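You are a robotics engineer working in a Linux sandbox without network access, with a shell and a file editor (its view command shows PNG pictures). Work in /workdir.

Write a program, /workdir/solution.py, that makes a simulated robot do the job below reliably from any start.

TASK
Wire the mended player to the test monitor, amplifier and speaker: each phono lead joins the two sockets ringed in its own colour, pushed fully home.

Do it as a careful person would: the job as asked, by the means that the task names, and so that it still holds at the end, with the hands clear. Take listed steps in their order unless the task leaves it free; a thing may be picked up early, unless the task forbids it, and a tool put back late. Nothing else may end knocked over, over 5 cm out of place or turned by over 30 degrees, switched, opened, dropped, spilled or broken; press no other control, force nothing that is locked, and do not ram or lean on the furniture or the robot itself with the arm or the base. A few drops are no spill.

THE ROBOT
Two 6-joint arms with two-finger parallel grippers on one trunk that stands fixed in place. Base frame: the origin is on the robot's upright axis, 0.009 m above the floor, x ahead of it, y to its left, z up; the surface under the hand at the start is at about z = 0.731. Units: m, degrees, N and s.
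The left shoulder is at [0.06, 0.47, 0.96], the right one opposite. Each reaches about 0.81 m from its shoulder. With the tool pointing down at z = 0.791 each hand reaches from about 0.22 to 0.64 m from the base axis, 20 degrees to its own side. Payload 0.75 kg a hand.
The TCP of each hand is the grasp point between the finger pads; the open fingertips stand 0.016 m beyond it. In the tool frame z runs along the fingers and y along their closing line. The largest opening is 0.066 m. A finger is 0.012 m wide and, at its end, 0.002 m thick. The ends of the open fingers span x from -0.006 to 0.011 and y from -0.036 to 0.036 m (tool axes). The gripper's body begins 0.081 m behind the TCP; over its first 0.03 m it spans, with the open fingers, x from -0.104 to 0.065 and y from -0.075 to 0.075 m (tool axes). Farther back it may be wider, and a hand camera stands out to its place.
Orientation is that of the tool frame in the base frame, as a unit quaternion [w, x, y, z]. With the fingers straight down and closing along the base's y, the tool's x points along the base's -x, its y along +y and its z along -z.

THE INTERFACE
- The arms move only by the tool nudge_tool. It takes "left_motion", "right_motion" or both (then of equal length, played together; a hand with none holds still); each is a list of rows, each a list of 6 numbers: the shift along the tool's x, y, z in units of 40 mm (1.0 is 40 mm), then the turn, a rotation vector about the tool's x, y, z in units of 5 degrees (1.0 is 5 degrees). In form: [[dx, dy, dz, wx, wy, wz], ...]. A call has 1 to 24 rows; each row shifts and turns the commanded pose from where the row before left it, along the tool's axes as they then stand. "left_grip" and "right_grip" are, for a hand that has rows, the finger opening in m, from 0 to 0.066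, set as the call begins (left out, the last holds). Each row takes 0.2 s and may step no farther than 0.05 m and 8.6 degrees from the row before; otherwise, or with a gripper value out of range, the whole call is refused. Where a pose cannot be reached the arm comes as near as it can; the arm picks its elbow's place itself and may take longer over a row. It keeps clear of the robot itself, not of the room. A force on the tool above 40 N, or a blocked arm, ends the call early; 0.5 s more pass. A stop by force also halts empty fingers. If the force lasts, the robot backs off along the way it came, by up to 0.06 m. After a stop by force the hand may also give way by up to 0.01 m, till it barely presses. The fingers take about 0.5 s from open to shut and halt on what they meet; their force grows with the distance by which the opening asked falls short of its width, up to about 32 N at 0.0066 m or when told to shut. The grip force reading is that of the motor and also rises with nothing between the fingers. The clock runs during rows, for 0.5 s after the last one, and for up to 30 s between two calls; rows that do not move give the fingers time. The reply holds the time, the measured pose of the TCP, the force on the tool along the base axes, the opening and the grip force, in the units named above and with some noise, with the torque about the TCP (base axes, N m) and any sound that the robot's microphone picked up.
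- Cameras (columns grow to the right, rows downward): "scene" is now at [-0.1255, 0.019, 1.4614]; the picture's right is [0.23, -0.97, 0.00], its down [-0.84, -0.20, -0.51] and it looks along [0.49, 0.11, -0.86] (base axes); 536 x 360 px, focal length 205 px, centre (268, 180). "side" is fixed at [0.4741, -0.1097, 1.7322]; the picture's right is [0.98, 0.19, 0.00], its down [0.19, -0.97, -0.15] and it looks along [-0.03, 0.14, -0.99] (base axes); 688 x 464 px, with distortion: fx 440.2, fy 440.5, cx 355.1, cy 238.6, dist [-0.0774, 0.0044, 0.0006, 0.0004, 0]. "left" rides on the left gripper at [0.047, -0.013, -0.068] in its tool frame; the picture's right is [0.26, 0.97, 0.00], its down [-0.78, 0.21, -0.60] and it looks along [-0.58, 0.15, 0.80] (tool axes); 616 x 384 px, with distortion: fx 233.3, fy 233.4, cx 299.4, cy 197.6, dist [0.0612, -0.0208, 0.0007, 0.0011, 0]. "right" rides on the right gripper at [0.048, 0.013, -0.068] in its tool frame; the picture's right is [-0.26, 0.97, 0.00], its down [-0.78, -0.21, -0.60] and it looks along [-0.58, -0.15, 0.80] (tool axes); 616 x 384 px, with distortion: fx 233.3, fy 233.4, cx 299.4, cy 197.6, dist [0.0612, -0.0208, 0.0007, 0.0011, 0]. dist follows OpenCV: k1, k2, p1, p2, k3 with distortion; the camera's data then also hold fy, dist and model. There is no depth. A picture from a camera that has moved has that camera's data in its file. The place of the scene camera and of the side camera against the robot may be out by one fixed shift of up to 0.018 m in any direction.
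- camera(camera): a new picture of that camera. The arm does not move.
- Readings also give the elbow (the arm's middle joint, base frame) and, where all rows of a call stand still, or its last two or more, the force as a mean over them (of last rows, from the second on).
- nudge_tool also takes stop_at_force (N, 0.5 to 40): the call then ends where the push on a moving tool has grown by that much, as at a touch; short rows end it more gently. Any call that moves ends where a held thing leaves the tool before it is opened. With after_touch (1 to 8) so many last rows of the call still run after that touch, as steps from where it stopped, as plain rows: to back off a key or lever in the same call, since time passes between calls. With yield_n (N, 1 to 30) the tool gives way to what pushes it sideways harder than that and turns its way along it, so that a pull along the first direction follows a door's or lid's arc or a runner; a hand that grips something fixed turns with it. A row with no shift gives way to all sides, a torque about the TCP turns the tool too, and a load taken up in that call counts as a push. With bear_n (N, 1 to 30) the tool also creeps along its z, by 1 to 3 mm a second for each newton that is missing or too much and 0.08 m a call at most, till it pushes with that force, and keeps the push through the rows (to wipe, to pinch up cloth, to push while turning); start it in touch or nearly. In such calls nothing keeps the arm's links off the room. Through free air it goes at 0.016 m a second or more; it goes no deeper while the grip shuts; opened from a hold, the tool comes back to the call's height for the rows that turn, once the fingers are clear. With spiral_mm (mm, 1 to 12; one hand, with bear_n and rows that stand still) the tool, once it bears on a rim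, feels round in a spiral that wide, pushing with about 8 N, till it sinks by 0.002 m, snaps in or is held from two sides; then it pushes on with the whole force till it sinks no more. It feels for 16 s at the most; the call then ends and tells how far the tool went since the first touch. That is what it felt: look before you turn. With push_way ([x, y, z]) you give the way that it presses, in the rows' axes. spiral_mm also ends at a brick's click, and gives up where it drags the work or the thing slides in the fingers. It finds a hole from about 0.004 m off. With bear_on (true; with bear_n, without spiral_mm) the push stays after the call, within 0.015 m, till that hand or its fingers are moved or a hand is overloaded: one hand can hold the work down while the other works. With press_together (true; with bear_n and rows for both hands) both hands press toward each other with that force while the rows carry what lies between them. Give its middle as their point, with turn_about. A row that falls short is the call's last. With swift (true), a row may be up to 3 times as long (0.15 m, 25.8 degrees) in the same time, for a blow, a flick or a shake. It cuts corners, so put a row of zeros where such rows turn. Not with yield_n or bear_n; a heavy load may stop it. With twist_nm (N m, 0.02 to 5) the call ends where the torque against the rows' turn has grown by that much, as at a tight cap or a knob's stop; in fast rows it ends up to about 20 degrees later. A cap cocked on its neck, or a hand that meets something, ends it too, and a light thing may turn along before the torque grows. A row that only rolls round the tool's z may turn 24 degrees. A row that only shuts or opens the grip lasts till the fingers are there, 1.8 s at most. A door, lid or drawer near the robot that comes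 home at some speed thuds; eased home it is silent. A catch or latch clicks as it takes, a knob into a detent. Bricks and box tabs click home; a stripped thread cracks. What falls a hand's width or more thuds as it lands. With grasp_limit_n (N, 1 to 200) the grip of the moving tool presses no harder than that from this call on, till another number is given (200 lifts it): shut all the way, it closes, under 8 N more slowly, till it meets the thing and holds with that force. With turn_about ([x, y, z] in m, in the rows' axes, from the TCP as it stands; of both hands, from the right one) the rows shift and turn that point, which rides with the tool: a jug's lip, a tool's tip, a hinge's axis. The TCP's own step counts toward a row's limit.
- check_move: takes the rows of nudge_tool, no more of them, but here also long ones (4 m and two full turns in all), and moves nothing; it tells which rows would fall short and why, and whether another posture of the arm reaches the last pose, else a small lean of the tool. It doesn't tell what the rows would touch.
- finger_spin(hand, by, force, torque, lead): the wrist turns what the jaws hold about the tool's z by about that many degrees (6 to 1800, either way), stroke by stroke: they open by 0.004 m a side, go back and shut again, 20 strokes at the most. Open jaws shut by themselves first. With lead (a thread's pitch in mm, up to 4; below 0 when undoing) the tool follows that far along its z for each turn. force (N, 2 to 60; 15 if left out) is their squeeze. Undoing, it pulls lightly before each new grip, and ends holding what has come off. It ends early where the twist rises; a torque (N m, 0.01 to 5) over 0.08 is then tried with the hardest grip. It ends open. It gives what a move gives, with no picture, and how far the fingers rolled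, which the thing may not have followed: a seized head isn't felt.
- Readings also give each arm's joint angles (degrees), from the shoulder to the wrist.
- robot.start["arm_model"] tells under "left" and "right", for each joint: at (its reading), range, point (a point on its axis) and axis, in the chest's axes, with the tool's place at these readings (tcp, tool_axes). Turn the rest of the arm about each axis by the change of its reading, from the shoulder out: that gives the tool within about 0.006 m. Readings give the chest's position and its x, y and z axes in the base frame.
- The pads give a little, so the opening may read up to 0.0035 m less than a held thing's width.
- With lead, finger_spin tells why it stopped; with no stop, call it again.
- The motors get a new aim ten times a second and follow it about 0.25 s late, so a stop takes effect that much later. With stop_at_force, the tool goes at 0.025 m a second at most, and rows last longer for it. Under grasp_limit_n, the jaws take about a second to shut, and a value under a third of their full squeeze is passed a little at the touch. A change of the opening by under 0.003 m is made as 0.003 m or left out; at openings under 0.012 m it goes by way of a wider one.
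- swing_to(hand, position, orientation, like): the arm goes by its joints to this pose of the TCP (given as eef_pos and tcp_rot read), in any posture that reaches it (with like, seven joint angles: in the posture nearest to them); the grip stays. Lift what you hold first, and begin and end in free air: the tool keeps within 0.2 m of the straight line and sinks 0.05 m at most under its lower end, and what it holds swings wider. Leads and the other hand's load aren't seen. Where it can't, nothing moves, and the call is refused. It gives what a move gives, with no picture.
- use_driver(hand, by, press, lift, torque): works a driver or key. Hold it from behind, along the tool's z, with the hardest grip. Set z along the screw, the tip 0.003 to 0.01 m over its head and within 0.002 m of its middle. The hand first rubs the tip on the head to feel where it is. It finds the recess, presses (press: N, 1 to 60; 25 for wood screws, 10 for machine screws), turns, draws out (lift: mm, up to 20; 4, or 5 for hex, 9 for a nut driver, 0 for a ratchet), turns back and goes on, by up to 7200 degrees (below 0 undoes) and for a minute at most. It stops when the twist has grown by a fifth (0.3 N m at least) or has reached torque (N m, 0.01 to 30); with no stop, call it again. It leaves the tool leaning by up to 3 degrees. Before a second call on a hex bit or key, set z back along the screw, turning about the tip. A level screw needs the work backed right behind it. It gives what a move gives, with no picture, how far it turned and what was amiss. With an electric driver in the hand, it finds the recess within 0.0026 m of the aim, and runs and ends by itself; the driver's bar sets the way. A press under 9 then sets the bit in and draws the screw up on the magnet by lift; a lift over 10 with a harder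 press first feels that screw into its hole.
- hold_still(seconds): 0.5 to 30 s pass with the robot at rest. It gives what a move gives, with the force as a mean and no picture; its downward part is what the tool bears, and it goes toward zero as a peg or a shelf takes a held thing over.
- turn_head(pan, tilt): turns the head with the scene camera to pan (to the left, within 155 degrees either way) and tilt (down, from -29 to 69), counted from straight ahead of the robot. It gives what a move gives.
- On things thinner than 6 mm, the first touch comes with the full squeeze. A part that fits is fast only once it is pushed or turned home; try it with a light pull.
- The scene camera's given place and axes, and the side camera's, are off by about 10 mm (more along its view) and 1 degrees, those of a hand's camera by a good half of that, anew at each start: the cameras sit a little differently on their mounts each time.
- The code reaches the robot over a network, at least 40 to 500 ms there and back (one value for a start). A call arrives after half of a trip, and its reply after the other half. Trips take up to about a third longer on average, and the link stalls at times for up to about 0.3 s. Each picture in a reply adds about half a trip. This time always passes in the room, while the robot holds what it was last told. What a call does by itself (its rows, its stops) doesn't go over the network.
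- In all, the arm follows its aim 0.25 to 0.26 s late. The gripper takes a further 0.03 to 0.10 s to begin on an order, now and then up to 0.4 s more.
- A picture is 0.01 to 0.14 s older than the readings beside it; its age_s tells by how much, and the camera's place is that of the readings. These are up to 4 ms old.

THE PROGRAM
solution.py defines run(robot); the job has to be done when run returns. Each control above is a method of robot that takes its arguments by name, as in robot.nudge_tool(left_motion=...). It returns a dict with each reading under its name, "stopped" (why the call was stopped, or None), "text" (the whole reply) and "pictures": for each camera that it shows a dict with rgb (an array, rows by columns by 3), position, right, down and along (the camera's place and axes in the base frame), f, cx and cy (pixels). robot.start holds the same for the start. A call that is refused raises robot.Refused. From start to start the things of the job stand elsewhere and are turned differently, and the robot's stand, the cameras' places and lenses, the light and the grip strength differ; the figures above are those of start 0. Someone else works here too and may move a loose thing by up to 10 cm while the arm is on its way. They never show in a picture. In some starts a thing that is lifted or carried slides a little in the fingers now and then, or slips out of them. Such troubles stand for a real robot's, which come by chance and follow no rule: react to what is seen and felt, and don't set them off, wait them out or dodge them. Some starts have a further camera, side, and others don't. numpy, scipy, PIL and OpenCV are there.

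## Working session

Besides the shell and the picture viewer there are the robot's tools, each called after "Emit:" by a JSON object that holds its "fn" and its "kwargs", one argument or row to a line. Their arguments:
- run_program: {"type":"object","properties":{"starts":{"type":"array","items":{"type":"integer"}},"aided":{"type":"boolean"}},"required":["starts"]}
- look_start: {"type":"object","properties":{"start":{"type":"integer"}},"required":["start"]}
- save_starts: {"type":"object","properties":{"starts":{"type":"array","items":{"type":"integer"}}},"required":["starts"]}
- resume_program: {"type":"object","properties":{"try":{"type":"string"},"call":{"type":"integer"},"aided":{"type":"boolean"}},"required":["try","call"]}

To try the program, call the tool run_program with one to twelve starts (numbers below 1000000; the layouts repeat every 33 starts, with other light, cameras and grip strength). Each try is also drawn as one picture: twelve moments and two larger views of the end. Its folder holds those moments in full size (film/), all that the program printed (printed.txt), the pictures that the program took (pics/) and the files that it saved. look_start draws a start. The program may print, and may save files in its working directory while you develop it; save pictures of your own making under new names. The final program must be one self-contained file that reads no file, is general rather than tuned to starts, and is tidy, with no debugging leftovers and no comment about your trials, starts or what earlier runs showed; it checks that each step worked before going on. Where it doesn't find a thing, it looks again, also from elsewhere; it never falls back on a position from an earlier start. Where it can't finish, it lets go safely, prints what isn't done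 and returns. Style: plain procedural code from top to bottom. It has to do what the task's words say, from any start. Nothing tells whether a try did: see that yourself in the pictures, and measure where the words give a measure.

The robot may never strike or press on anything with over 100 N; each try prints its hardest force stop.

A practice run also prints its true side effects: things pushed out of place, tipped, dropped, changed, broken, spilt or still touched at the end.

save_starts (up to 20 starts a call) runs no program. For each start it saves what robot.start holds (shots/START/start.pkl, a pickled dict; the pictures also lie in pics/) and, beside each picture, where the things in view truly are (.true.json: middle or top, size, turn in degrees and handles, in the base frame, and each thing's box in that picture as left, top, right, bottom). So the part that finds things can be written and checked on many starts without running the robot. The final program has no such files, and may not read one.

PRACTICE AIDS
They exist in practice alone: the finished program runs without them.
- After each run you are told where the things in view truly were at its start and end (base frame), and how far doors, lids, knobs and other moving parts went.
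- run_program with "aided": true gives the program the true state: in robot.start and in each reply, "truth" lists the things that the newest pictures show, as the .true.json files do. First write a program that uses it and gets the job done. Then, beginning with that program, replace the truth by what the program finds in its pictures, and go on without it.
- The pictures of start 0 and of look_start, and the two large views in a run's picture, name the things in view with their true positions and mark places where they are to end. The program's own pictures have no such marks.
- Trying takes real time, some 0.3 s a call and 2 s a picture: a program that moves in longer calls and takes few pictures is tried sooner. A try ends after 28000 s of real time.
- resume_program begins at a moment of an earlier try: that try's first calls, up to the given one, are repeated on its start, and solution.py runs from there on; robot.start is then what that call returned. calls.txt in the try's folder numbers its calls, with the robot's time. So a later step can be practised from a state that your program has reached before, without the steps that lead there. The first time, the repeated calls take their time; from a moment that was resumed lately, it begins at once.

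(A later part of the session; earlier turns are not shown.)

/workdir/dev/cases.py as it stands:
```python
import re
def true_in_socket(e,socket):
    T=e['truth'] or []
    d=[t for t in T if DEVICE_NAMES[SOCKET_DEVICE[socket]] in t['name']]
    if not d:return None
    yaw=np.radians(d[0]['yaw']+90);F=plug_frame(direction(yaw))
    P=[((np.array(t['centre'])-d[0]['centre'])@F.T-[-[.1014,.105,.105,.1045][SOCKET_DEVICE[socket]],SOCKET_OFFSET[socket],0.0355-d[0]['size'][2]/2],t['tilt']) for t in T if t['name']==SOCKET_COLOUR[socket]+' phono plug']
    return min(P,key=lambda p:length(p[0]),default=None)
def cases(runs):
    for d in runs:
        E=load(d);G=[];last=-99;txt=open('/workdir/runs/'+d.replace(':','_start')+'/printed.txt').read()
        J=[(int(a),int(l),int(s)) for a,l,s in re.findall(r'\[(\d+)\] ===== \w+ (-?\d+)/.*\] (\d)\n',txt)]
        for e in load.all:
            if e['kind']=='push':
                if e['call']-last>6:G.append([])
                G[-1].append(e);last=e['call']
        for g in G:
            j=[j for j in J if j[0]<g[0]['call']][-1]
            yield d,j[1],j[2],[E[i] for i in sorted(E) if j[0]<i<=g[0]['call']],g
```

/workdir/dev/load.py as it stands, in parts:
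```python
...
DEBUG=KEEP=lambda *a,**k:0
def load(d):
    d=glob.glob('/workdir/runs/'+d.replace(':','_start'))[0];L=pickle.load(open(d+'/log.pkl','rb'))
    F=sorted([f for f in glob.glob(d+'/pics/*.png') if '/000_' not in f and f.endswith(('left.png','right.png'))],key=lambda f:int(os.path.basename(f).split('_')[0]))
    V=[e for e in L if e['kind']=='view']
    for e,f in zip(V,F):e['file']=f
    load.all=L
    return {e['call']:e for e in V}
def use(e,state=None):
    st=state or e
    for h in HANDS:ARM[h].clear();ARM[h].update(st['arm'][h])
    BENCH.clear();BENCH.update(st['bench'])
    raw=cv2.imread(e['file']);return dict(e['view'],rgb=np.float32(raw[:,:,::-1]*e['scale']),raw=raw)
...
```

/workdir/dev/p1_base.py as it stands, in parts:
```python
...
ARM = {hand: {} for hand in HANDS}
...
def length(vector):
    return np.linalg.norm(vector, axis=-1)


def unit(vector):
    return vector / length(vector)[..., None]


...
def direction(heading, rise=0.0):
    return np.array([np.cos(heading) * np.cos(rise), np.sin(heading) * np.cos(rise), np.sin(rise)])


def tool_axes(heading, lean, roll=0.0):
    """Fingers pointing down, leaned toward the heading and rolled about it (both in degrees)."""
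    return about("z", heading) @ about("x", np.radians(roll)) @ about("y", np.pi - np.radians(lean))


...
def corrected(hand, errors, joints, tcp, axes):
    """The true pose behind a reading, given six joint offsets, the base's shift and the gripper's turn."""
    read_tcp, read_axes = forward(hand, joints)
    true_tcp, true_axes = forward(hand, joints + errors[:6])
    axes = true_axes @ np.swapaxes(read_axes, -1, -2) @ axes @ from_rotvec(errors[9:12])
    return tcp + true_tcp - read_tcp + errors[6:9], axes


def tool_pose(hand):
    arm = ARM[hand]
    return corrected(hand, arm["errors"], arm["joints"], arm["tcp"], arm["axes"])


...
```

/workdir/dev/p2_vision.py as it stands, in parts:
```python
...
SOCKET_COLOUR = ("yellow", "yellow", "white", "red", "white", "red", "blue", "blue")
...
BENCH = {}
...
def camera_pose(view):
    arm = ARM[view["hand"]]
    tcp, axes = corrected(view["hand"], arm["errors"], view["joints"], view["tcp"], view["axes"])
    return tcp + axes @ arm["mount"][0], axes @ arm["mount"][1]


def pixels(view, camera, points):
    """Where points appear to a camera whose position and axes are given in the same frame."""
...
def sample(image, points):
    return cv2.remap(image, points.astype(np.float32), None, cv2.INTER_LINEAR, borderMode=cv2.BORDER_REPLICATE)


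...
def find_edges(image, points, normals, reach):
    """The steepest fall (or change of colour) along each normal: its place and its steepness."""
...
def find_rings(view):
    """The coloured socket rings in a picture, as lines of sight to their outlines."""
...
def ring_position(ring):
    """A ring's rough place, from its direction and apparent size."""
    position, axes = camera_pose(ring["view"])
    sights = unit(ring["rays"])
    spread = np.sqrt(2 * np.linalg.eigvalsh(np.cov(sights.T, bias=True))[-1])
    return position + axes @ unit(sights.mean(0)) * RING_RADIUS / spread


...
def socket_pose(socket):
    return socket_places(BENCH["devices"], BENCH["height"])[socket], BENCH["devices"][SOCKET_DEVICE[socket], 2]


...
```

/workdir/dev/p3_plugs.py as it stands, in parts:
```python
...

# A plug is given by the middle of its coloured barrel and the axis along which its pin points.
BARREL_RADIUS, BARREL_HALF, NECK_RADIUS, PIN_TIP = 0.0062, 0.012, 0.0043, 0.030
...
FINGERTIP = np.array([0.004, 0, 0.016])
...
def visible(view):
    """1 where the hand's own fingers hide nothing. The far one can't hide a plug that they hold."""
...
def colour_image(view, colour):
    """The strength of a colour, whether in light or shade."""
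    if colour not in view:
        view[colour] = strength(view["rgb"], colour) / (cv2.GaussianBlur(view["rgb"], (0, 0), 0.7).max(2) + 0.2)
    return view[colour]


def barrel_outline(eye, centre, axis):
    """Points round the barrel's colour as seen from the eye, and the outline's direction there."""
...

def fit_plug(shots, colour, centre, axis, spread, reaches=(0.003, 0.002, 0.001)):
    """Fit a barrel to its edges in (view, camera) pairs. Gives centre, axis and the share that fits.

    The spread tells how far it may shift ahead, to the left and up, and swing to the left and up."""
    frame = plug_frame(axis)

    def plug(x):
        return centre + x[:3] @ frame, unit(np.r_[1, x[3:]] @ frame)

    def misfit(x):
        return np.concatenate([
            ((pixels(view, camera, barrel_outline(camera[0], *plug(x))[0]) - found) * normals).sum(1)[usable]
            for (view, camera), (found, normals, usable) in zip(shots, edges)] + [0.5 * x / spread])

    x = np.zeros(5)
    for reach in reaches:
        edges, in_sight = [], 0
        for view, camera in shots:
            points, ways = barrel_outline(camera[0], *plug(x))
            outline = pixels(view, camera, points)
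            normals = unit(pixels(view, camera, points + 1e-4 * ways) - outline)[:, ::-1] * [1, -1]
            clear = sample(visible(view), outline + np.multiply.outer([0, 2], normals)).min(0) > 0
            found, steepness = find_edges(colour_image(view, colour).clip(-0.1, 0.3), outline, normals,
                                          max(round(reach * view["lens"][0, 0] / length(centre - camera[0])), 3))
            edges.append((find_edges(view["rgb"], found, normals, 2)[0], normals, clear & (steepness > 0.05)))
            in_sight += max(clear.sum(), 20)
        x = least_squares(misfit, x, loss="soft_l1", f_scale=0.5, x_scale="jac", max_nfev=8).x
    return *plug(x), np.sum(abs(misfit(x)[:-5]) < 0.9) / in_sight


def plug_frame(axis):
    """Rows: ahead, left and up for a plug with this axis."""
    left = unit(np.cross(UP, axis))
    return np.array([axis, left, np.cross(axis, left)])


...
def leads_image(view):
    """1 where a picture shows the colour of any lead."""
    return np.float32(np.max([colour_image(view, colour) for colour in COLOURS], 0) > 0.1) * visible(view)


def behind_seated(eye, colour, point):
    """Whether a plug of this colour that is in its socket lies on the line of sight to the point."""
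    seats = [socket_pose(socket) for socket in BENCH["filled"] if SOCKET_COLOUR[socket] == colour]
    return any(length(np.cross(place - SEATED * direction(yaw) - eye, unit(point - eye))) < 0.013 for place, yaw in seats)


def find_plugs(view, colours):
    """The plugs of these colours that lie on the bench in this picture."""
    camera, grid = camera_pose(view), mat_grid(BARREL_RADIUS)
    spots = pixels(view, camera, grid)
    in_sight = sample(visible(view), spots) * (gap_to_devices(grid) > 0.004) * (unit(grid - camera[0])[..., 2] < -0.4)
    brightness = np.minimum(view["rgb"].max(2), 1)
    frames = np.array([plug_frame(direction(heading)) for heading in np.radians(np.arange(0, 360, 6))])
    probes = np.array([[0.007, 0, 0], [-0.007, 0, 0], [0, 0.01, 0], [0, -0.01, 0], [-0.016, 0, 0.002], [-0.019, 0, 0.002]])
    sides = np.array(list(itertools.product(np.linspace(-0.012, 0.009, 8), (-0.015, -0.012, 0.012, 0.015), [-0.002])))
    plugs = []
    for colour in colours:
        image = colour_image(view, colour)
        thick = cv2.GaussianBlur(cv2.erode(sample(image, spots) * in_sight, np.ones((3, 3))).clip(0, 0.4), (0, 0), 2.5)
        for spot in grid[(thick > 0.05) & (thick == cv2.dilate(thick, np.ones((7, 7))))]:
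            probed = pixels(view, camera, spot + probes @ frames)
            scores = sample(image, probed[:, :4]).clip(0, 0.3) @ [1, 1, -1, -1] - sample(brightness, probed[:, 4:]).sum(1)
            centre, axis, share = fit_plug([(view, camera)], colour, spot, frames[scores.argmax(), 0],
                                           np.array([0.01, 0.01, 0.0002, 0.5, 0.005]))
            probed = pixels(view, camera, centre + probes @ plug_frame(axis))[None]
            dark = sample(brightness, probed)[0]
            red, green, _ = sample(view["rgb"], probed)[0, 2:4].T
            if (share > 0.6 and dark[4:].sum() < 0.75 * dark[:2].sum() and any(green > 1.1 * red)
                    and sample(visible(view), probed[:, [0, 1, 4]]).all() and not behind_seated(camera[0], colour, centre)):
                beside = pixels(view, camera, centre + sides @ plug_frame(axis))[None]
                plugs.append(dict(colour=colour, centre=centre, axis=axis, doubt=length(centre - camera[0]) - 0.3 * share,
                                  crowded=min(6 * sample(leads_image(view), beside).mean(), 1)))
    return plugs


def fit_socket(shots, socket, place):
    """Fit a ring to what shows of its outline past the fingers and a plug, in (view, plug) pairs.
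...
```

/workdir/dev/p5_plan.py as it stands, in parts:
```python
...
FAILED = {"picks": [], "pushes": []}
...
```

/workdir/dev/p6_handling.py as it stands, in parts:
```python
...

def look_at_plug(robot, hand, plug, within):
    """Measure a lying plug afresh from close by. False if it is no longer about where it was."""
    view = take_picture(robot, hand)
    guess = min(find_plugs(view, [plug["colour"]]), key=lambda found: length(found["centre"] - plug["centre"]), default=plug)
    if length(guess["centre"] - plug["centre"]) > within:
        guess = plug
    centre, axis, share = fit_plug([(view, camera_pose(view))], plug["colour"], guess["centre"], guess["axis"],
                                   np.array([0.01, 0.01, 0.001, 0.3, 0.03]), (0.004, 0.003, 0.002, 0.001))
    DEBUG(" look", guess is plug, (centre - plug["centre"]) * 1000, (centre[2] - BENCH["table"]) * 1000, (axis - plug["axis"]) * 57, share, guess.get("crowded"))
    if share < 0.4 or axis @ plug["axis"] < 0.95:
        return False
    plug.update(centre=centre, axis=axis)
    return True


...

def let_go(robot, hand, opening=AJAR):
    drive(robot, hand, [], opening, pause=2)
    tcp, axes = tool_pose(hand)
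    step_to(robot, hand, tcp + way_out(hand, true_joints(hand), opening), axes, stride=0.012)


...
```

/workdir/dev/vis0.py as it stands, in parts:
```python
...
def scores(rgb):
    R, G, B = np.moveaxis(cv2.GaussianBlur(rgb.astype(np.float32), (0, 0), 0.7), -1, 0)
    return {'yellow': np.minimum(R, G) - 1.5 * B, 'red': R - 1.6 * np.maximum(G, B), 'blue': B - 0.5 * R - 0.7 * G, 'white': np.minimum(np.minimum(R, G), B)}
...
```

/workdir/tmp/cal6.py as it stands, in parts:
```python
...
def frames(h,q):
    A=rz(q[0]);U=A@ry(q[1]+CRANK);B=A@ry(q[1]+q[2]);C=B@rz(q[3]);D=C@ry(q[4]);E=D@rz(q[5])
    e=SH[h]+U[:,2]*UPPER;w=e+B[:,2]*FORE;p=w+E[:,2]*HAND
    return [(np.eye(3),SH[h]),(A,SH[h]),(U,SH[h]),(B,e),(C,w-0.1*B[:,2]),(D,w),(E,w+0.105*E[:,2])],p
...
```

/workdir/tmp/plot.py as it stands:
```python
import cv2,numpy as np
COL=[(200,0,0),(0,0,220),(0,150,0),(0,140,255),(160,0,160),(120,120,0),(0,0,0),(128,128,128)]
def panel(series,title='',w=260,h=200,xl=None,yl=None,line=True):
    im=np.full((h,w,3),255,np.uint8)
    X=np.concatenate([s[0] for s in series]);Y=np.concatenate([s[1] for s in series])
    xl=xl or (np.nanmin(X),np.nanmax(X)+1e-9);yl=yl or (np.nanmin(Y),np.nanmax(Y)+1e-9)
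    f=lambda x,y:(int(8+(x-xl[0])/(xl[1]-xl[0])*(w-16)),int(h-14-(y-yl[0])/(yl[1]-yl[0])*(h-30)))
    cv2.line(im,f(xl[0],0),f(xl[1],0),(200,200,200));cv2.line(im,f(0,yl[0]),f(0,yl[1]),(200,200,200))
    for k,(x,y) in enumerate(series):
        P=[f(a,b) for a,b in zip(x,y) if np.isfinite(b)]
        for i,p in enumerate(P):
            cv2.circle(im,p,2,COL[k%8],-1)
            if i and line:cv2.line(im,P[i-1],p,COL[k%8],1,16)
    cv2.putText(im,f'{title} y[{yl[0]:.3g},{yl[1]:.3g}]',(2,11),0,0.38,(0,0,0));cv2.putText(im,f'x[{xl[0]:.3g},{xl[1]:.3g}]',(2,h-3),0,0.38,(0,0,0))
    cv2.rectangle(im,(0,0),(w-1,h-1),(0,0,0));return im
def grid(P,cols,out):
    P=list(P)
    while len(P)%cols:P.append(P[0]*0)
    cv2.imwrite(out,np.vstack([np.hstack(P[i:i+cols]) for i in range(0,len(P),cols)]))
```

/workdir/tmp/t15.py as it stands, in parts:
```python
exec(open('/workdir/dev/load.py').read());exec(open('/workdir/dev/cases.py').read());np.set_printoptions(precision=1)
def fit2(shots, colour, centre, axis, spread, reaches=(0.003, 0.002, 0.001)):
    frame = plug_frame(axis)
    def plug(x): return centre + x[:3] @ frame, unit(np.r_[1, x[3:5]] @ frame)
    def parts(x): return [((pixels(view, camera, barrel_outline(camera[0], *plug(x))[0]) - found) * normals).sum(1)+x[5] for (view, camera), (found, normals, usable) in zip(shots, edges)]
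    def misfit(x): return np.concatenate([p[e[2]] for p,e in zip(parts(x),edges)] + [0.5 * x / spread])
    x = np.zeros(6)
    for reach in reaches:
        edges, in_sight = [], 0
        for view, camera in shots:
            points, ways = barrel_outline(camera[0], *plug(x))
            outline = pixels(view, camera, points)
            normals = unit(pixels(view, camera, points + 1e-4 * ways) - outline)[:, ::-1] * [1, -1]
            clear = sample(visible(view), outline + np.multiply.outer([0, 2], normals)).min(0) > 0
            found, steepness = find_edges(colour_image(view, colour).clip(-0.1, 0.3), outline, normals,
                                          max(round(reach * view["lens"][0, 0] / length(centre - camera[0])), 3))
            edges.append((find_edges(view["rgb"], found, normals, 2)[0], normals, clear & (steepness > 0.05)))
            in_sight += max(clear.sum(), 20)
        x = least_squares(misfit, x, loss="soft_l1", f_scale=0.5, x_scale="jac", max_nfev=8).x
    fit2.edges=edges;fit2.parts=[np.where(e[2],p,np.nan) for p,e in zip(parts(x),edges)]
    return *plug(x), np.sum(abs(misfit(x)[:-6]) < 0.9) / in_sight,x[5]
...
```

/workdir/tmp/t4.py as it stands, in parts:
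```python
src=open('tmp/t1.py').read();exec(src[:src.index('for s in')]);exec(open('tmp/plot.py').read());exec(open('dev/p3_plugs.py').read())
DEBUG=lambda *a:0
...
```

```bash
cd /workdir && sed -e 's/find_edges(view\["rgb"\], found, normals, 2)/find_edges(view.setdefault("lin",view["rgb"]**2.2) if "lin" not in view else view["lin"], found, normals, 2.5)/' -e 's/,res))/))/' tmp/t15.py > tmp/t16.py && python3 tmp/t16.py
```

```text
010:0  358 b 43 z 5.3 b-0.9 sh0.90 [-2.1  0.7  3.1] [ 4.8 -1.3 -1.8]
010:0  601 b 35 z 9.3 b-0.9 sh0.89 [-2.2  1.8  4.9] [ 3.8 -2.1 -3.1]
010:1  423 b 43 z 7.7 b-0.7 sh0.92 [-1.4  0.1  2.3] [ 2.9 -0.6 -0.4]
010:1  672 b 35 z 7.7 b-0.6 sh0.91 [-0.7  0.4  2.8] [ 2.1 -0.9 -0.8]
010:9  960 b 43 z 5.8 b-0.6 sh0.86 [-1.   0.5  2.4] [-0.1 -0.8 -0.5]
010:19  151 b 35 z 6.7 b-0.4 sh0.92 [ 1.6 -0.2  2.6] [ 2.1  0.  -0.5]
010:19  360 b 43 z 6.7 b-0.2 sh0.95 [ 2.2 -0.   1.6] [ 0.2  0.  -0.1]
010:0   66 r 27 z 6.8 b-0.3 sh0.98 [1.9 0.9 4.2] [ 1.3 -0.9 -0.2]
010:0  137 r 43 z 6.4 b-0.6 sh0.95 [-0.3  0.9  3.1] [ 3.  -1.  -1.3]
010:1   57 r 35 z 8.0 b-0.4 sh0.98 [ 0.2 -0.1  3.3] [ 1.6 -0.3 -1.1]
010:1  561 r 35 z 8.4 b-0.4 sh0.98 [-1.3  1.4  3.5] [ 2.7 -2.  -1.5]
010:9  117 r 35 z 6.8 b-0.4 sh0.97 [0.9 0.  3.1] [ 1.4 -0.4 -0.6]
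010:9 1187 r 27 z 5.6 b-0.1 sh0.94 [1.2 0.2 3.2] [ 1.4 -0.5 -0.4]
010:19  222 r 35 z 7.1 b-0.3 sh0.91 [1.5 1.3 2.8] [ 1.2 -1.3 -0.7]
010:19  745 r 43 z 7.7 b-0.4 sh0.96 [-0.2 -0.2  2.2] [ 2.6 -0.2 -0.8]
010:19  959 r 35 z 8.4 b-0.3 sh0.97 [-1.7 -0.3  4.3] [ 1.9 -0.  -1.7]
010:0  253 w 35 z 6.9 b-0.0 sh0.98 [4.9 1.1 0.3] [-2.  -1.4  1.1]
010:0  672 w 35 z 5.9 b-0.2 sh0.91 [ 3.6 -1.6  2.7] [0.9 2.4 0.9]
010:0  951 w 35 z 5.9 b-0.1 sh0.89 [ 3.4 -2.   1.3] [-0.5  2.1  0.6]
010:1  169 w 43 z 6.8 b-0.1 sh0.95 [3.3 0.5 1.1] [-1.8 -0.7 -2.3]
010:1  770 w 43 z 6.0 b 0.2 sh0.95 [5.7 1.2 0.3] [-2.6 -1.4  1.5]
010:1  851 w 27 z 8.0 b-0.1 sh0.88 [4.  0.1 2.6] [-0.9  0.   0.6]
010:9  278 w 43 z 7.4 b-0.2 sh0.99 [3.7 0.4 2.4] [-0.9 -0.6 -0. ]
010:19  416 w 35 z10.3 b 0.1 sh0.77 [3.1 0.8 0.7] [ 0.  -0.6  1. ]
010:19  890 w 43 z 6.7 b 0.0 sh0.86 [5.3 4.3 1.4] [-2.  -4.1  2.6]
010:0  474 y 35 z 6.2 b-0.1 sh0.97 [3.2 0.2 1.9] [-0.8 -0.1  0.5]
010:0  553 y 43 z 6.1 b-0.2 sh0.98 [ 2.6 -0.5  2. ] [-0.4  0.7  0.2]
010:1  247 y 35 z 7.1 b 0.0 sh0.78 [3.6 1.  1.8] [-0.9 -1.4  1.3]
010:1  485 y 35 z 6.5 b 0.0 sh0.93 [4.6 0.3 1.7] [-2.  -0.2  0.5]
010:9  196 y 43 z 7.5 b-0.0 sh0.98 [5.2 0.7 1.7] [-2.4 -1.5  0.6]
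010:9  420 y 35 z 7.3 b 0.1 sh1.00 [ 5.9 -0.4 -0.9] [-3.5 -1.1  1. ]
010:9  495 y 35 z 7.5 b 0.2 sh0.99 [ 8.   1.1 -1.6] [-5.5 -1.3  1.6]
010:9  722 y 43 z 9.6 b-0.5 sh0.72 [-2.2 -1.1  2.6] [3.8 3.4 0.1]
010:9  806 y 43 z 9.4 b-0.5 sh0.93 [-2.6  0.2  3.5] [-0.1  1.  -1.4]
010:9  886 y 43 z 9.4 b-0.0 sh0.97 [ 6.4  1.5 -0.8] [-3.3 -1.7  0.1]
010:9 1068 y 43 z 6.4 b 0.0 sh0.97 [ 5.2  0.1 -0.1] [-2.5 -0.7  0.2]
010:19  506 y 43 z 7.8 b-0.1 sh0.96 [ 0.9 -0.2  1.6] [0.4 0.4 0.1]
010:19  571 y 43 z 7.9 b-0.1 sh0.93 [ 2.5 -0.4  1.9] [-0.8  0.5  0.3]
```

```bash
cd /workdir && rm -f tmp/a.png && cat > tmp/t17.py <<'E'
import cv2,numpy as np
exec(open('/workdir/tmp/plot.py').read())
L=[]
for s in range(33):
    im=cv2.imread(f'shots/{s}/pics/000_scene.png')
    if im is None:
        import glob;im=cv2.imread(glob.glob(f'shots/{s}/pics/*scene.png')[0])
    L.append(np.ascontiguousarray(im[90:260,140:420]))
grid(L,6,'tmp/a.png')
E
python3 tmp/t17.py
```

```text
(no output)
```

View /workdir/tmp/a.png

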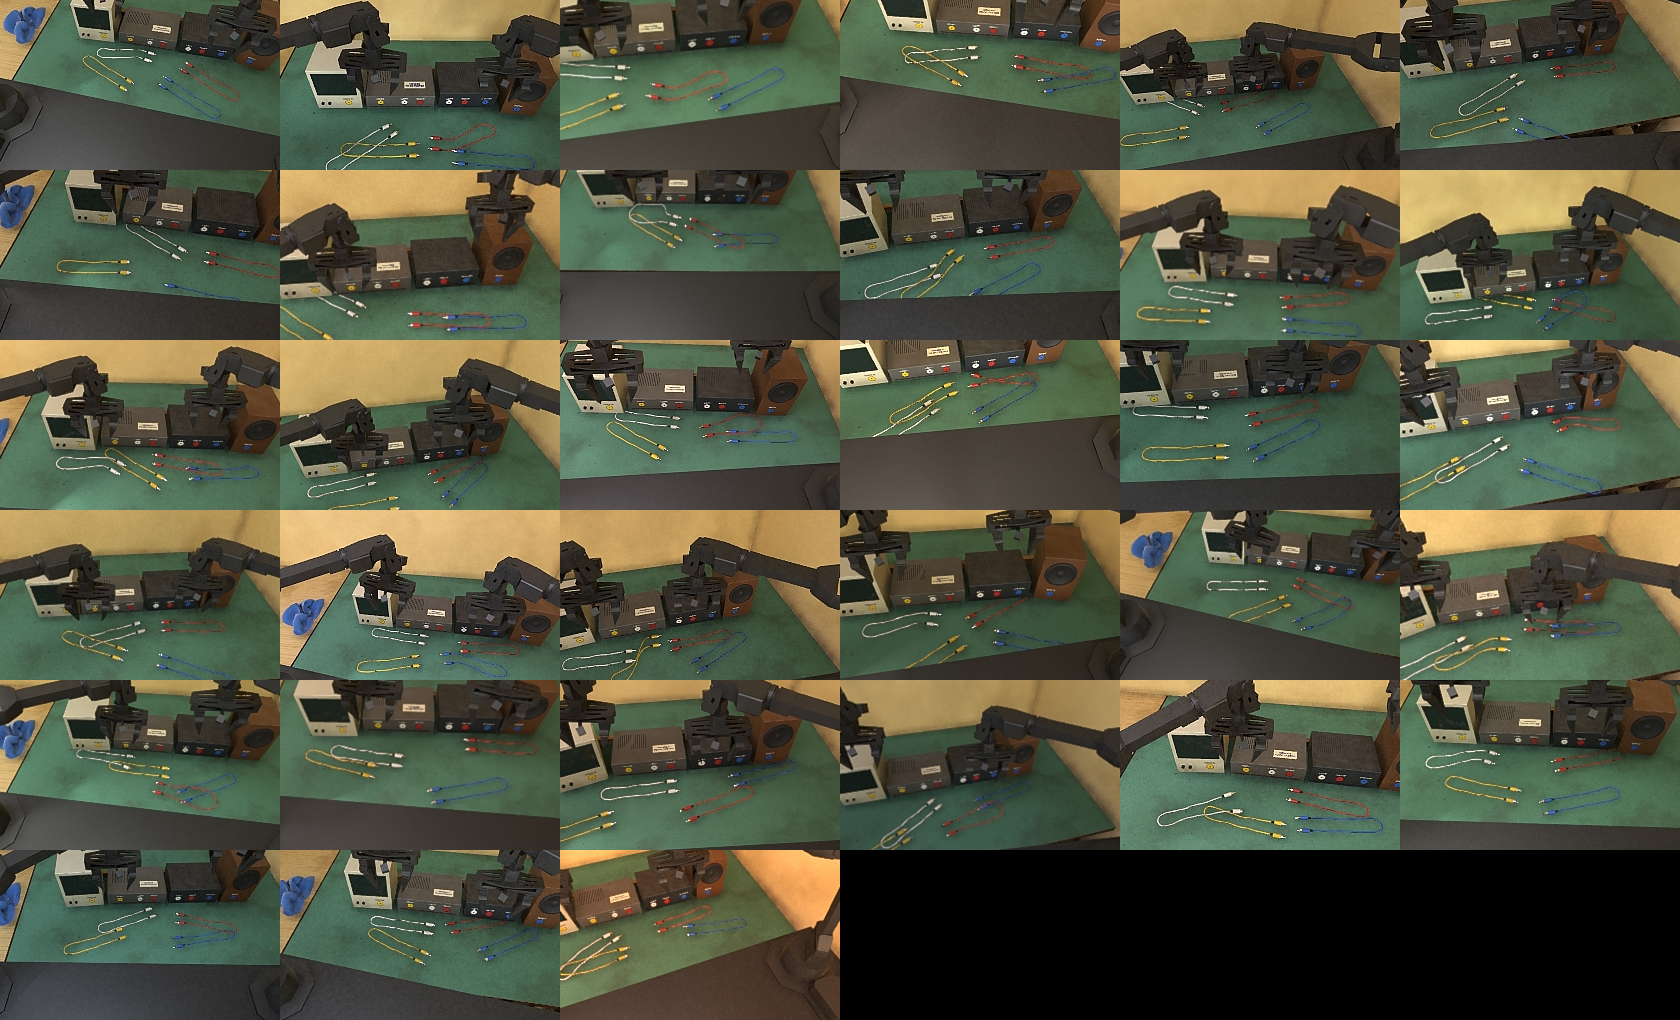

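```bash
cd /workdir && cat > tmp/t18.py <<'E'
exec(open('/workdir/dev/load.py').read());exec(open('/workdir/dev/cases.py').read());np.set_printoptions(precision=1)
for d,lean,s,V,g in cases(sys.argv[1:]):
    D=np.array([e['depth']-.011 for e in g])*1000;Z=np.array([e['aside'][2] for e in g])*1000;S=[e['snapped'] for e in g]
    k=S.index(True) if any(S) else int(np.argmax(np.diff(D)))+1
    print(d,g[0]['call'],s,'OK' if any(S) else 'no',' '.join('%.0f/%.0f/%.0fN'%(D[i],Z[i],g[i]['est']) for i in range(max(k-4,0),min(k+2,len(g)))))
E
python3 tmp/t18.py 010:0 010:1 010:9 010:19 | sort -k4,4 -s
```

```text
010:0 66 5 OK -1/1/20N -1/1/21N 1/0/21N 2/1/21N 2/1/22N 4/0/22N
010:0 137 3 OK 4/-0/6N 4/-0/7N 5/-0/7N 5/-0/8N 7/-0/8N 7/-1/8N
010:0 253 2 OK 1/0/14N 1/0/14N 3/1/15N 3/1/15N 4/0/16N 5/0/16N
010:0 358 7 OK 8/0/18N 9/1/19N 12/1/18N 14/0/18N 18/-1/16N 18/-1/18N
010:0 474 1 OK -4/-0/16N -4/-0/17N -4/-1/18N -2/0/18N -1/0/18N -1/0/19N
010:0 553 0 OK -3/0/8N -2/-0/9N -2/0/11N -2/0/12N 0/0/12N 1/-0/13N
010:0 601 6 OK 3/1/25N 3/1/25N 3/1/25N 6/-0/25N 8/-0/24N
010:1 57 3 OK -2/-0/9N -0/-0/9N 1/-0/9N 2/-0/10N 4/0/10N 4/-0/10N
010:1 423 7 OK -5/0/13N -4/-0/14N -4/0/16N -2/-0/15N -0/-0/16N 0/-0/17N
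010:1 485 1 OK -3/0/10N -3/0/11N -3/0/12N -2/0/13N -1/0/13N 1/0/13N
010:1 561 5 OK -2/0/13N -2/0/15N -1/0/15N 0/0/16N 2/0/16N 3/0/17N
010:1 672 6 OK -2/0/12N -2/-0/14N -2/-0/15N -0/-0/16N 2/-0/16N 3/0/17N
010:1 851 4 OK -4/0/14N -3/0/15N -3/0/16N -2/-0/16N -0/-0/17N 1/0/17N
010:9 117 5 OK 0/1/17N 0/1/19N 1/0/19N 1/1/20N 4/0/20N 4/0/21N
010:9 278 2 OK -2/-0/13N -2/-0/13N -1/-0/14N 1/-0/14N 4/0/13N 5/-0/14N
010:9 960 7 OK 0/-0/14N 0/-0/16N 1/-0/18N 1/-0/19N 2/-0/20N 3/0/22N
010:9 1068 1 OK -7/-1/12N -6/-1/13N -6/-1/14N -4/1/14N -2/2/14N -2/2/15N
010:9 1187 3 OK -0/1/7N -0/0/8N 0/0/8N 1/1/9N 2/1/9N 3/0/9N
010:19 360 7 OK -2/-0/13N -2/-0/14N -1/-0/16N -1/-0/17N 1/-0/17N 2/-0/19N
010:19 506 1 OK -3/0/14N -3/0/15N -2/0/16N -2/0/17N 1/0/16N 2/-0/17N
010:19 571 0 OK -3/0/11N -3/0/13N -3/0/14N -2/0/15N 1/1/14N 1/-0/16N
010:19 745 5 OK 3/-0/17N 3/-0/19N 3/-0/20N 4/-0/20N 7/-0/20N 7/-0/21N
010:19 890 4 OK -6/-0/6N -6/0/7N -5/0/8N -4/-0/8N -2/0/8N -1/0/9N
010:19 959 3 OK -0/-0/9N 0/-0/10N 0/-0/10N 2/-1/10N 4/-0/10N 5/-0/11N
010:0 672 4 no -12/-3/6N -11/-1/6N -10/2/6N -10/2/7N 7/5/1N 14/8/0N
010:0 951 4 no -7/-4/14N -8/-4/14N -7/-2/15N -5/1/15N 18/9/7N 18/5/7N
010:0 1010 4 no 16/-0/2N 16/-0/3N 16/-0/3N 16/-0/4N 20/-3/3N 20/-2/4N
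010:1 169 2 no -8/0/16N -8/-0/17N -7/1/17N -5/3/17N 16/5/11N
010:1 247 1 no -9/2/17N -9/2/18N -8/2/19N -8/3/19N 16/7/10N 17/-2/11N
010:1 770 2 no -13/-1/1N -13/-1/1N -12/0/2N -9/6/1N 17/16/0N 17/14/1N
010:9 196 0 no -8/2/10N -6/2/10N -3/3/9N 1/4/8N 6/6/4N 7/6/6N
010:9 420 1 no -18/-0/0N -16/-0/0N -16/-1/0N
010:9 495 1 no -10/0/11N -10/2/11N -9/1/12N -9/0/13N 14/5/1N 18/3/0N
010:9 722 0 no -1/-0/16N -0/-0/18N -0/-0/19N -0/-0/21N 17/10/8N
010:9 806 0 no -17/0/0N -14/-0/0N -12/0/0N
010:9 886 0 no -10/-1/14N -10/-0/15N -10/-0/17N -9/-0/19N 7/4/7N 13/7/3N
010:19 151 6 no -6/-0/19N -6/-0/21N -3/3/20N -2/5/20N 18/13/7N 18/4/8N
010:19 222 5 no -6/-0/20N -5/1/21N -5/-0/21N -4/1/21N 16/11/12N 17/-3/12N
010:19 416 4 no 0/-1/17N 1/-1/17N 3/-0/17N 8/5/16N 16/10/14N 16/4/14N
```

```bash
cd /workdir && cat > tmp/t19.py <<'E'
exec(open('/workdir/dev/load.py').read());import re;np.set_printoptions(precision=0)
for d in sys.argv[1:]:
    E=load(d);txt=open('/workdir/runs/'+d.replace(':','_start')+'/printed.txt').read()
    J=re.findall(r"\[(\d+)\] ===== (\w+ \S+) .*?\('(\w+)', \[(.*?)\], (-?\d+)\) -> (.*)\n",txt)
    for j,n in zip(J,J[1:]):
        m=re.search(r"\[([^\[]*?)\], (-?\d+)\)",j[5])
        if not m or re.search('|'.join(r'\[%d\] FAILED'%i for i in range(int(j[0])+1,int(n[0]))),txt):continue
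        to=np.array(eval(m[1]));out=[]
        for i in [i for i in sorted(E) if int(j[0])<i<=int(n[0])][4:]:
            P=[t for t in E[i]['truth'] or [] if t['name']==j[2]+' phono plug']
            s=' '.join('(%.0f,%.0f,%.0f)'%(*np.array(t['centre'][:2])*1000,t['yaw']) for t in P)
            if len(P)==2 and s not in out:out.append(s)
        print(d,j[0],j[1],j[2],j[3],j[4],'->',to,m[2],'|',' > '.join(out[:1]+out[1:][-1:]))
E
python3 tmp/t19.py 010:0 010:1 010:9 010:19
```

```text
010:0 188 left 15/40/10 white 501.0, 68.0 -101 -> [363.  71.] 30 | (456,64,-159) (370,65,73)
010:0 839 right 30/160/0 white 512.0, -111.0 -163 -> [ 389. -146.] -30 | (517,74,-82) (390,-148,154)
010:1 115 left 0/0/0 white 415.0, 122.0 -54 -> [321.  78.] 30 | (380,88,52) (332,80,60)
010:9 61 right 0/0/-10 red 415.0, -101.0 103 -> [ 322. -114.] 90 | (368,-114,10) (315,-117,24)
010:9 657 left 43/180/0 yellow 418.0, 172.0 -160 -> [291. 329.] -90 | (361,9,42) (299,345,-161)
010:19 45 left 15/20/10 white 485.0, 106.0 -89 -> [401. 181.] -60 | (448,97,0) (389,128,-7)
010:19 73 left 0/180/0 white 441.0, 105.0 -89 -> [413.  61.] 90 | (410,53,45) (372,63,-88)
010:19 103 right 15/-40/-10 red 487.0, -81.0 100 -> [317.  12.] 0 | (445,-83,153) (325,13,170)
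010:19 317 right 43/160/0 blue 531.0, -221.0 -153 -> [ 426. -279.] -90 | (376,-23,17) (460,-295,-53)
010:19 606 right 30/180/0 red 521.0, -130.0 -180 -> [414.  43.] -90 | (425,15,155) (352,-60,-166)
```

```bash
cd /workdir && cp -r dev dev_010 && python3 - <<'E'
s=open('dev/p3_plugs.py').read()
a=s.index('def fit_plug(');b=s.index('def plug_frame(')
s=s[:a]+'''def fit_plug(shots, plug, spread, reaches=(0.003, 0.002, 0.001)):
    """A plug fitted to its barrel's edges in (view, camera) pairs, with the share of the edges that fit.

    The spread tells how far it may shift ahead, to the left and up, how far it may swing to the left
    and up, and how much its halo may change: the pixels by which its colour bleeds outward."""
    frame = plug_frame(plug["axis"])

    def pose(x):
        return plug["centre"] + x[:3] @ frame, unit(np.r_[1, x[3:5]] @ frame)

    def misfit(x):
        return plug["halo"] + x[5] + np.concatenate([
            ((pixels(view, camera, barrel_outline(camera[0], *pose(x))[0]) - found) * normals).sum(1)[usable]
            for (view, camera), (found, normals, usable) in zip(shots, edges)])

    x = np.zeros(6)
    for reach in reaches:
        edges, in_sight = [], 0
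        for view, camera in shots:
            points, ways = barrel_outline(camera[0], *pose(x))
            outline = pixels(view, camera, points)
            normals = unit(pixels(view, camera, points + 1e-4 * ways) - outline)[:, ::-1] * [1, -1]
            clear = sample(visible(view), outline + np.multiply.outer([0, 2], normals)).min(0) > 0
            found, steepness = find_edges(colour_image(view, plug["colour"]).clip(-0.1, 0.3), outline, normals,
                                          max(round(reach * view["lens"][0, 0] / length(plug["centre"] - camera[0])), 3))
            edges.append((find_edges(view["rgb"], found, normals, 2)[0], normals, clear & (steepness > 0.05)))
            in_sight += max(clear.sum(), 20)
        x = least_squares(lambda x: np.r_[misfit(x), 0.5 * x / spread], x,
                          loss="soft_l1", f_scale=0.5, x_scale="jac", max_nfev=8).x
    return dict(plug, centre=pose(x)[0], axis=pose(x)[1], halo=plug["halo"] + x[5],
                share=np.sum(abs(misfit(x)) < 0.9) / in_sight * (abs(plug["halo"] + x[5]) < 1.3))


'''+s[b:]
a=s.index('            centre, axis, share = fit_plug([(view, camera)], colour, spot');b=s.index('    return plugs')
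s=s[:a]+'''            plug = fit_plug([(view, camera)], dict(colour=colour, centre=spot, axis=frames[scores.argmax(), 0], halo=0),
                            [0.01, 0.01, 0.0002, 0.5, 0.005, 0.03])
            centre, frame = plug["centre"], plug_frame(plug["axis"])
            probed = pixels(view, camera, centre + probes @ frame)[None]
            dark = sample(brightness, probed)[0]
            red, green, _ = sample(view["rgb"], probed)[0, 2:4].T
            if (plug["share"] > 0.6 and dark[4:].sum() < 0.75 * dark[:2].sum() and any(green > 1.1 * red)
                    and sample(visible(view), probed[:, [0, 1, 4]]).all() and not behind_seated(camera[0], colour, centre)):
                beside = pixels(view, camera, centre + sides @ frame)[None]
                plugs.append(dict(plug, doubt=length(centre - camera[0]) - 0.3 * plug["share"],
                                  crowded=min(6 * sample(leads_image(view), beside).mean(), 1)))
'''+s[b:]
s=s.replace("# A plug is given by the middle of its coloured barrel and the axis along which its pin points.","# A plug is given by the centre of its coloured barrel and the axis along which its pin points.")
open('dev/p3_plugs.py','w').write(s)
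s=open('dev/p6_handling.py').read()
a=s.index('def look_at_plug(');b=s.index('def let_go(')
s=s[:a]+'''def measure_lying(views, plug, within):
    """A lying plug as the newest of these close views shows it; the older ones add depth if it has lain still."""
    shots = [(view, camera_pose(view)) for view in views]
    near = [found for found in find_plugs(views[-1], [plug["colour"]])
            if length(found["centre"] - plug["centre"]) < within and found["axis"] @ plug["axis"] > 0.9]
    spread = [0.01, 0.01, 0.0005, 0.3, 0.02, 0.3]
    newest = max((fit_plug(shots[-1:], guess, spread, (0.004, 0.003, 0.002, 0.001)) for guess in [plug] + near),
                 key=lambda fit: fit["share"])
    together = fit_plug(shots, newest, [0.01, 0.01, 0.001, 0.3, 0.01, 0.5])
    DEBUG(" look", len(near), (together["centre"] - plug["centre"]) * 1000, (together["centre"][2] - BENCH["table"]) * 1000, (together["axis"] - plug["axis"]) * 57, newest["share"], together["share"], together["halo"])
    return together if together["share"] > newest["share"] - 0.15 else newest


def in_room(view, held):
    """A held plug's centre and axis in the base frame when this picture was taken."""
    tcp, axes = corrected(view["hand"], ARM[view["hand"]]["errors"], view["joints"], view["tcp"], view["axes"])
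    return tcp + axes @ held["centre"], axes @ held["axis"]


def measure_held(view, held):
    """The plug between the fingers, in the tool frame, allowing for its having slid or tilted."""
    frame, fits = plug_frame(held["axis"]), []
    for ahead, up, pitch in ((0, 0, 0), (0.005, 0, 0), (-0.005, 0, 0), (0, 0, 0.3), (0, 0, -0.3), (0, 0.003, 0), (0, -0.003, 0)):
        guess = dict(held, centre=held["centre"] + [ahead, 0, up] @ frame, axis=direction(0, pitch) @ frame)
        fits.append(fit_plug([(view, ARM[view["hand"]]["mount"])], guess, [0.001, 0.0005, 0.001, 0.01, 0.05, 0.4]))
        if fits[0]["share"] > 0.8:
            break
    f = max(fits, key=lambda fit: fit["share"] + 0.12 * (fit is fits[0])); DEBUG(" held", (f["centre"] - held["centre"]) * 1000, (f["axis"] - held["axis"]) * 57, f["share"], f["halo"], len(fits))
    return max(fits, key=lambda fit: fit["share"] + 0.12 * (fit is fits[0]))


def well_held(held, lean):
    """Whether a plug sits in the fingers squarely enough to be pushed in."""
    axes = tool_axes(0, lean)
    ahead, _, up = axes @ (held["centre"] - FINGERTIP)
    return -0.007 < ahead < 0.011 and -0.002 < up < 0.008 and (axes @ held["axis"])[0] > np.cos(np.radians(16))


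'''+s[b:]
open('dev/p6_handling.py','w').write(s)
E
cat > tmp/t13.py <<'E'
exec(open('/workdir/dev/load.py').read());exec(open('/workdir/dev/cases.py').read());np.set_printoptions(precision=1)
R=[];S=[]
for d,lean,s,V,g in cases(('010:0','010:1','010:9','010:19')):
    if len(V)!=6:continue
    col=SOCKET_COLOUR[s];T=true_in_socket(V[5],s);A=tool_axes(0,lean)
    vs=[use(e) for e in V[:3]];c,a=in_room(vs[2],dict(centre=FINGERTIP+[.0025,0,.002]@A,axis=A[0]))
    p=min(find_plugs(vs[0],[col]),key=lambda p:length(p['centre']-c),default=None)
    if not(p and length(p['centre']-c)<.02):p=dict(colour=col,centre=c,axis=a,halo=0)
    for n in (1,2,3):p=measure_lying(vs[:n],p,0)
    tcp,axes=tool_pose(vs[2]['hand']);held=dict(p,centre=(p['centre']-tcp)@axes*[1,0,1],axis=A[0]);H=[]
    for e in V[3:5]:v=use(e);held=measure_held(v,held);H.append(held)
    place=socket_pose(s)[0];rings=[ring_position(r) for r in find_rings(v) if r['colour']==col];place=min(rings,key=lambda r:length(r-place)) if rings and min(length(r-place) for r in rings)<.03 and length(rings[0]-place)>.008 else place
    S.append((d,lean,s,V,g,H,place))
    shots=[(v,in_room(v,held))];place,s1=fit_socket(shots,s,place);p1=place;v=use(V[5]);shots.append((v,in_room(v,held)));place,s2=fit_socket(shots,s,place)
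    F=plug_frame(direction(socket_pose(s)[1]));pitch=np.radians(T[1]-90)
    out=''
    for h in H:
        c,a=in_room(v,h);err=(F@(c+.005*a-place)+[.014,0,0]-T[0])*1000;out+=' | %s %4.1f %.2f'%(err,np.degrees(a[2]-pitch),h['share'])
    R.append((col,err,' '.join(map(str,(d,g[0]['call'],col[0],s,lean,out,s1,s2,F@(place-p1)*1000)))))
for r in sorted(R,key=lambda r:r[0]):print(r[2])
print(np.mean([r[1] for r in R],0),np.std([r[1] for r in R],0));pickle.dump(S,open('tmp/S.pkl','wb'))
E
python3 tmp/t13.py
```

```text
010:0 358 b 7 43  | [ 2.9 -1.7 -1.5]  1.8 0.95 | [ 2.6 -1.5 -1.9]  1.3 1.00 48 12 [ 0.5  0.  -0.3]
010:0 601 b 6 35  | [ 1.4 -0.1 -0.8]  0.9 0.91 | [ 1.4 -0.3 -1. ]  1.1 1.00 40 19 [ 1.1  0.1 -0.9]
010:1 423 b 7 43  | [-0.7 -2.7  0.1] -1.2 0.85 | [-0.9 -2.5 -0.3] -0.6 1.00 48 11 [ 1.2  0.1 -0.7]
010:1 672 b 6 35  | [1.2 0.2 0.1] -0.8 1.00 | [ 0.8 -0.1 -0.3] -0.3 1.00 48 12 [ 1.4 -0.1 -0.9]
010:9 960 b 7 43  | [ 1.9 -0.8 -0.3] -0.4 1.00 | [ 2.1 -0.7 -0.4] -0.3 1.00 33 10 [ 0.9  0.1 -0.5]
010:19 151 b 6 35  | [ 2.4 -0.4 -0.3] -0.7 0.82 | [ 2.5 -0.4 -0.4]  0.8 1.00 48 18 [ 2.5  0.3 -1.7]
010:19 360 b 7 43  | [ 0.  -0.7 -0.6]  0.7 0.86 | [-0.2 -0.8 -0.7]  0.3 1.00 48 18 [ 0.8  0.1 -0.5]
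010:0 66 r 5 27  | [ 0.8  1.3 -0.9]  0.7 1.00 | [ 0.9  1.2 -1. ]  0.8 1.00 18 18 [-0.3 -0.   0.5]
010:0 137 r 3 43  | [-0.8  1.2 -0.1]  1.8 1.00 | [-0.8  1.2 -0.2]  1.4 1.00 48 15 [ 1.2  0.4 -0.7]
010:1 57 r 3 35  | [0.7 0.  0.3]  0.5 0.95 | [ 0.6 -0.   0.1] -0.1 1.00 48 13 [-0.2  0.   0.1]
010:1 561 r 5 35  | [-1.   0.1  0.5] -0.1 0.90 | [-1.2  0.   0.5] -0.4 1.00 48 14 [ 1.3  0.1 -1. ]
010:9 117 r 5 35  | [ 2.3 -0.8 -0.6] -0.2 1.00 | [ 2.2 -0.7 -0.7]  0.2 1.00 48 15 [ 0.2  0.  -0.1]
010:9 1187 r 3 27  | [ 1.5 -0.4 -0.8]  0.7 1.00 | [ 1.5 -0.4 -0.9]  0.4 1.00 48 17 [ 1.2  0.5 -1. ]
010:19 222 r 5 35  | [0.8 1.1 0.1]  0.5 1.00 | [ 0.7  1.  -0. ]  0.2 1.00 48 20 [ 2.5  0.3 -2. ]
010:19 745 r 5 43  | [ 1.8 -0.4 -0.2]  0.5 0.90 | [ 1.6 -0.3 -0.5]  0.5 1.00 48 15 [ 3.1  0.4 -1.9]
010:19 959 r 3 35  | [ 0.4  0.8 -0.7] -0.2 1.00 | [ 0.3  0.8 -0.8] -0.5 1.00 48 21 [ 0.8  0.4 -0.5]
010:0 253 w 2 35  | [ 2.1 -0.9 -0. ]  0.8 0.95 | [ 1.7 -0.6 -0.8] -1.9 0.65 48 13 [ 0.3 -0.  -0.2]
010:0 672 w 4 35  | [-3.6 -0.4  1.4]  1.5 0.90 | [-3.3 -0.4  1.4]  2.2 0.81 42 18 [ 0.3  0.  -0.2]
010:0 951 w 4 35  | [0.3 0.5 0.2]  2.6 0.73 | [ 0.4  0.4 -0. ]  2.8 0.82 48 18 [ 0.8  0.  -0.8]
010:1 169 w 2 43  | [-1.5  0.  -4.7] -16.1 0.80 | [-0.1 -0.3  2.6]  8.4 0.55 48 16 [ 0.4 -0.1 -0.1]
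010:1 770 w 2 43  | [-0.5 -0.9  0.3]  0.4 1.00 | [-0.3 -0.9  0.1]  0.2 0.73 48 12 [ 0.4 -0.1 -0.3]
010:1 851 w 4 27  | [ 1.3 -0.4  0.9]  2.5 0.85 | [ 1.3 -0.1  0.6]  4.2 0.85 48 16 [ 0.9  0.1 -0.8]
010:9 278 w 2 43  | [-0.2 -1.  -0. ]  0.8 1.00 | [-0.3 -0.9 -0.1]  0.3 0.95 48 12 [ 0.5 -0.1 -0.3]
010:19 416 w 4 35  | [-0.8 -0.2  1.2]  0.6 0.50 | [-0.4 -0.3  1.4]  3.0 0.82 48 20 [ 2.9  0.5 -2.7]
010:19 890 w 4 43  | [-1.7  0.2  0.4] -1.5 0.86 | [-1.6  0.2  0.1]  1.0 0.68 48 15 [ 0.4  0.1 -0.2]
010:0 474 y 1 35  | [-0.2 -0.  -1.1] -5.2 0.95 | [-0.1 -0.1 -0.3]  0.1 0.55 48 9 [ 2.9 -0.  -2.1]
010:0 553 y 0 43  | [ 0.3  0.  -0.9] -1.1 0.95 | [ 0.4  0.2 -0.7]  0.3 0.75 48 12 [ 0.5  0.  -0.3]
010:1 247 y 1 35  | [ 1.1 -1.1 -0. ]  0.9 0.95 | [ 1.  -1.2 -0.1]  0.4 1.00 48 17 [ 2.2 -0.3 -1.7]
010:1 485 y 1 35  | [ 1.8 -0.8 -0.8]  1.2 0.86 | [ 1.8 -1.  -0.8]  1.1 0.95 48 12 [ 2.3 -0.4 -2. ]
010:9 196 y 0 43  | [-2.   0.7 -0.2] -5.6 0.95 | [-2.   1.   0.5] -2.1 0.85 33 14 [-0.3 -0.2  0.2]
010:9 420 y 1 35  | [-2.2 -0.8  0.5] -0.0 0.90 | [-1.5 -1.   1.4]  5.0 0.85 48 10 [ 1.5 -0.1 -1. ]
010:9 495 y 1 35  | [-0.3 -0.9 -0.1]  0.8 0.67 | [-0.3 -1.  -0.2]  0.3 0.71 48 15 [ 2.5 -0.3 -1.7]
010:9 722 y 0 43  | [11.7 -2.9 -2.7] -1.7 1.00 | [ 6.8 -3.3 -1.3]  0.4 0.96 48 9 [ 2.  -0.4 -0.9]
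010:9 806 y 0 43  | [-5.7 -1.8 -1.1] -5.7 1.00 | [-5.3 -3.2  0.4]  0.5 0.95 48 11 [ 0.5 -0.  -0.2]
010:9 886 y 0 43  | [ 2.3 -2.1 -0.6]  0.9 0.85 | [ 2.2 -1.8 -0.2]  1.3 0.95 43 8 [ 0.1 -0.  -0.1]
010:9 1068 y 1 43  | [-1.8 -0.1  0. ]  0.0 0.80 | [-1.5 -0.4 -0.3]  1.0 0.90 48 12 [ 1.7 -0.1 -0.9]
010:19 506 y 1 43  | [ 0.4 -0.2  0.3] -0.9 1.00 | [ 0.4 -0.2  0.4] -0.8 0.76 48 13 [ 2.2 -0.2 -1.5]
010:19 571 y 0 43  | [ 0.2  1.2 -0.4] -0.6 1.00 | [ 0.3  1.2 -0.2]  0.4 0.68 48 15 [ 1.3 -0.1 -0.9]
[ 0.4 -0.4 -0.1] [1.9 1.  0.8]
```

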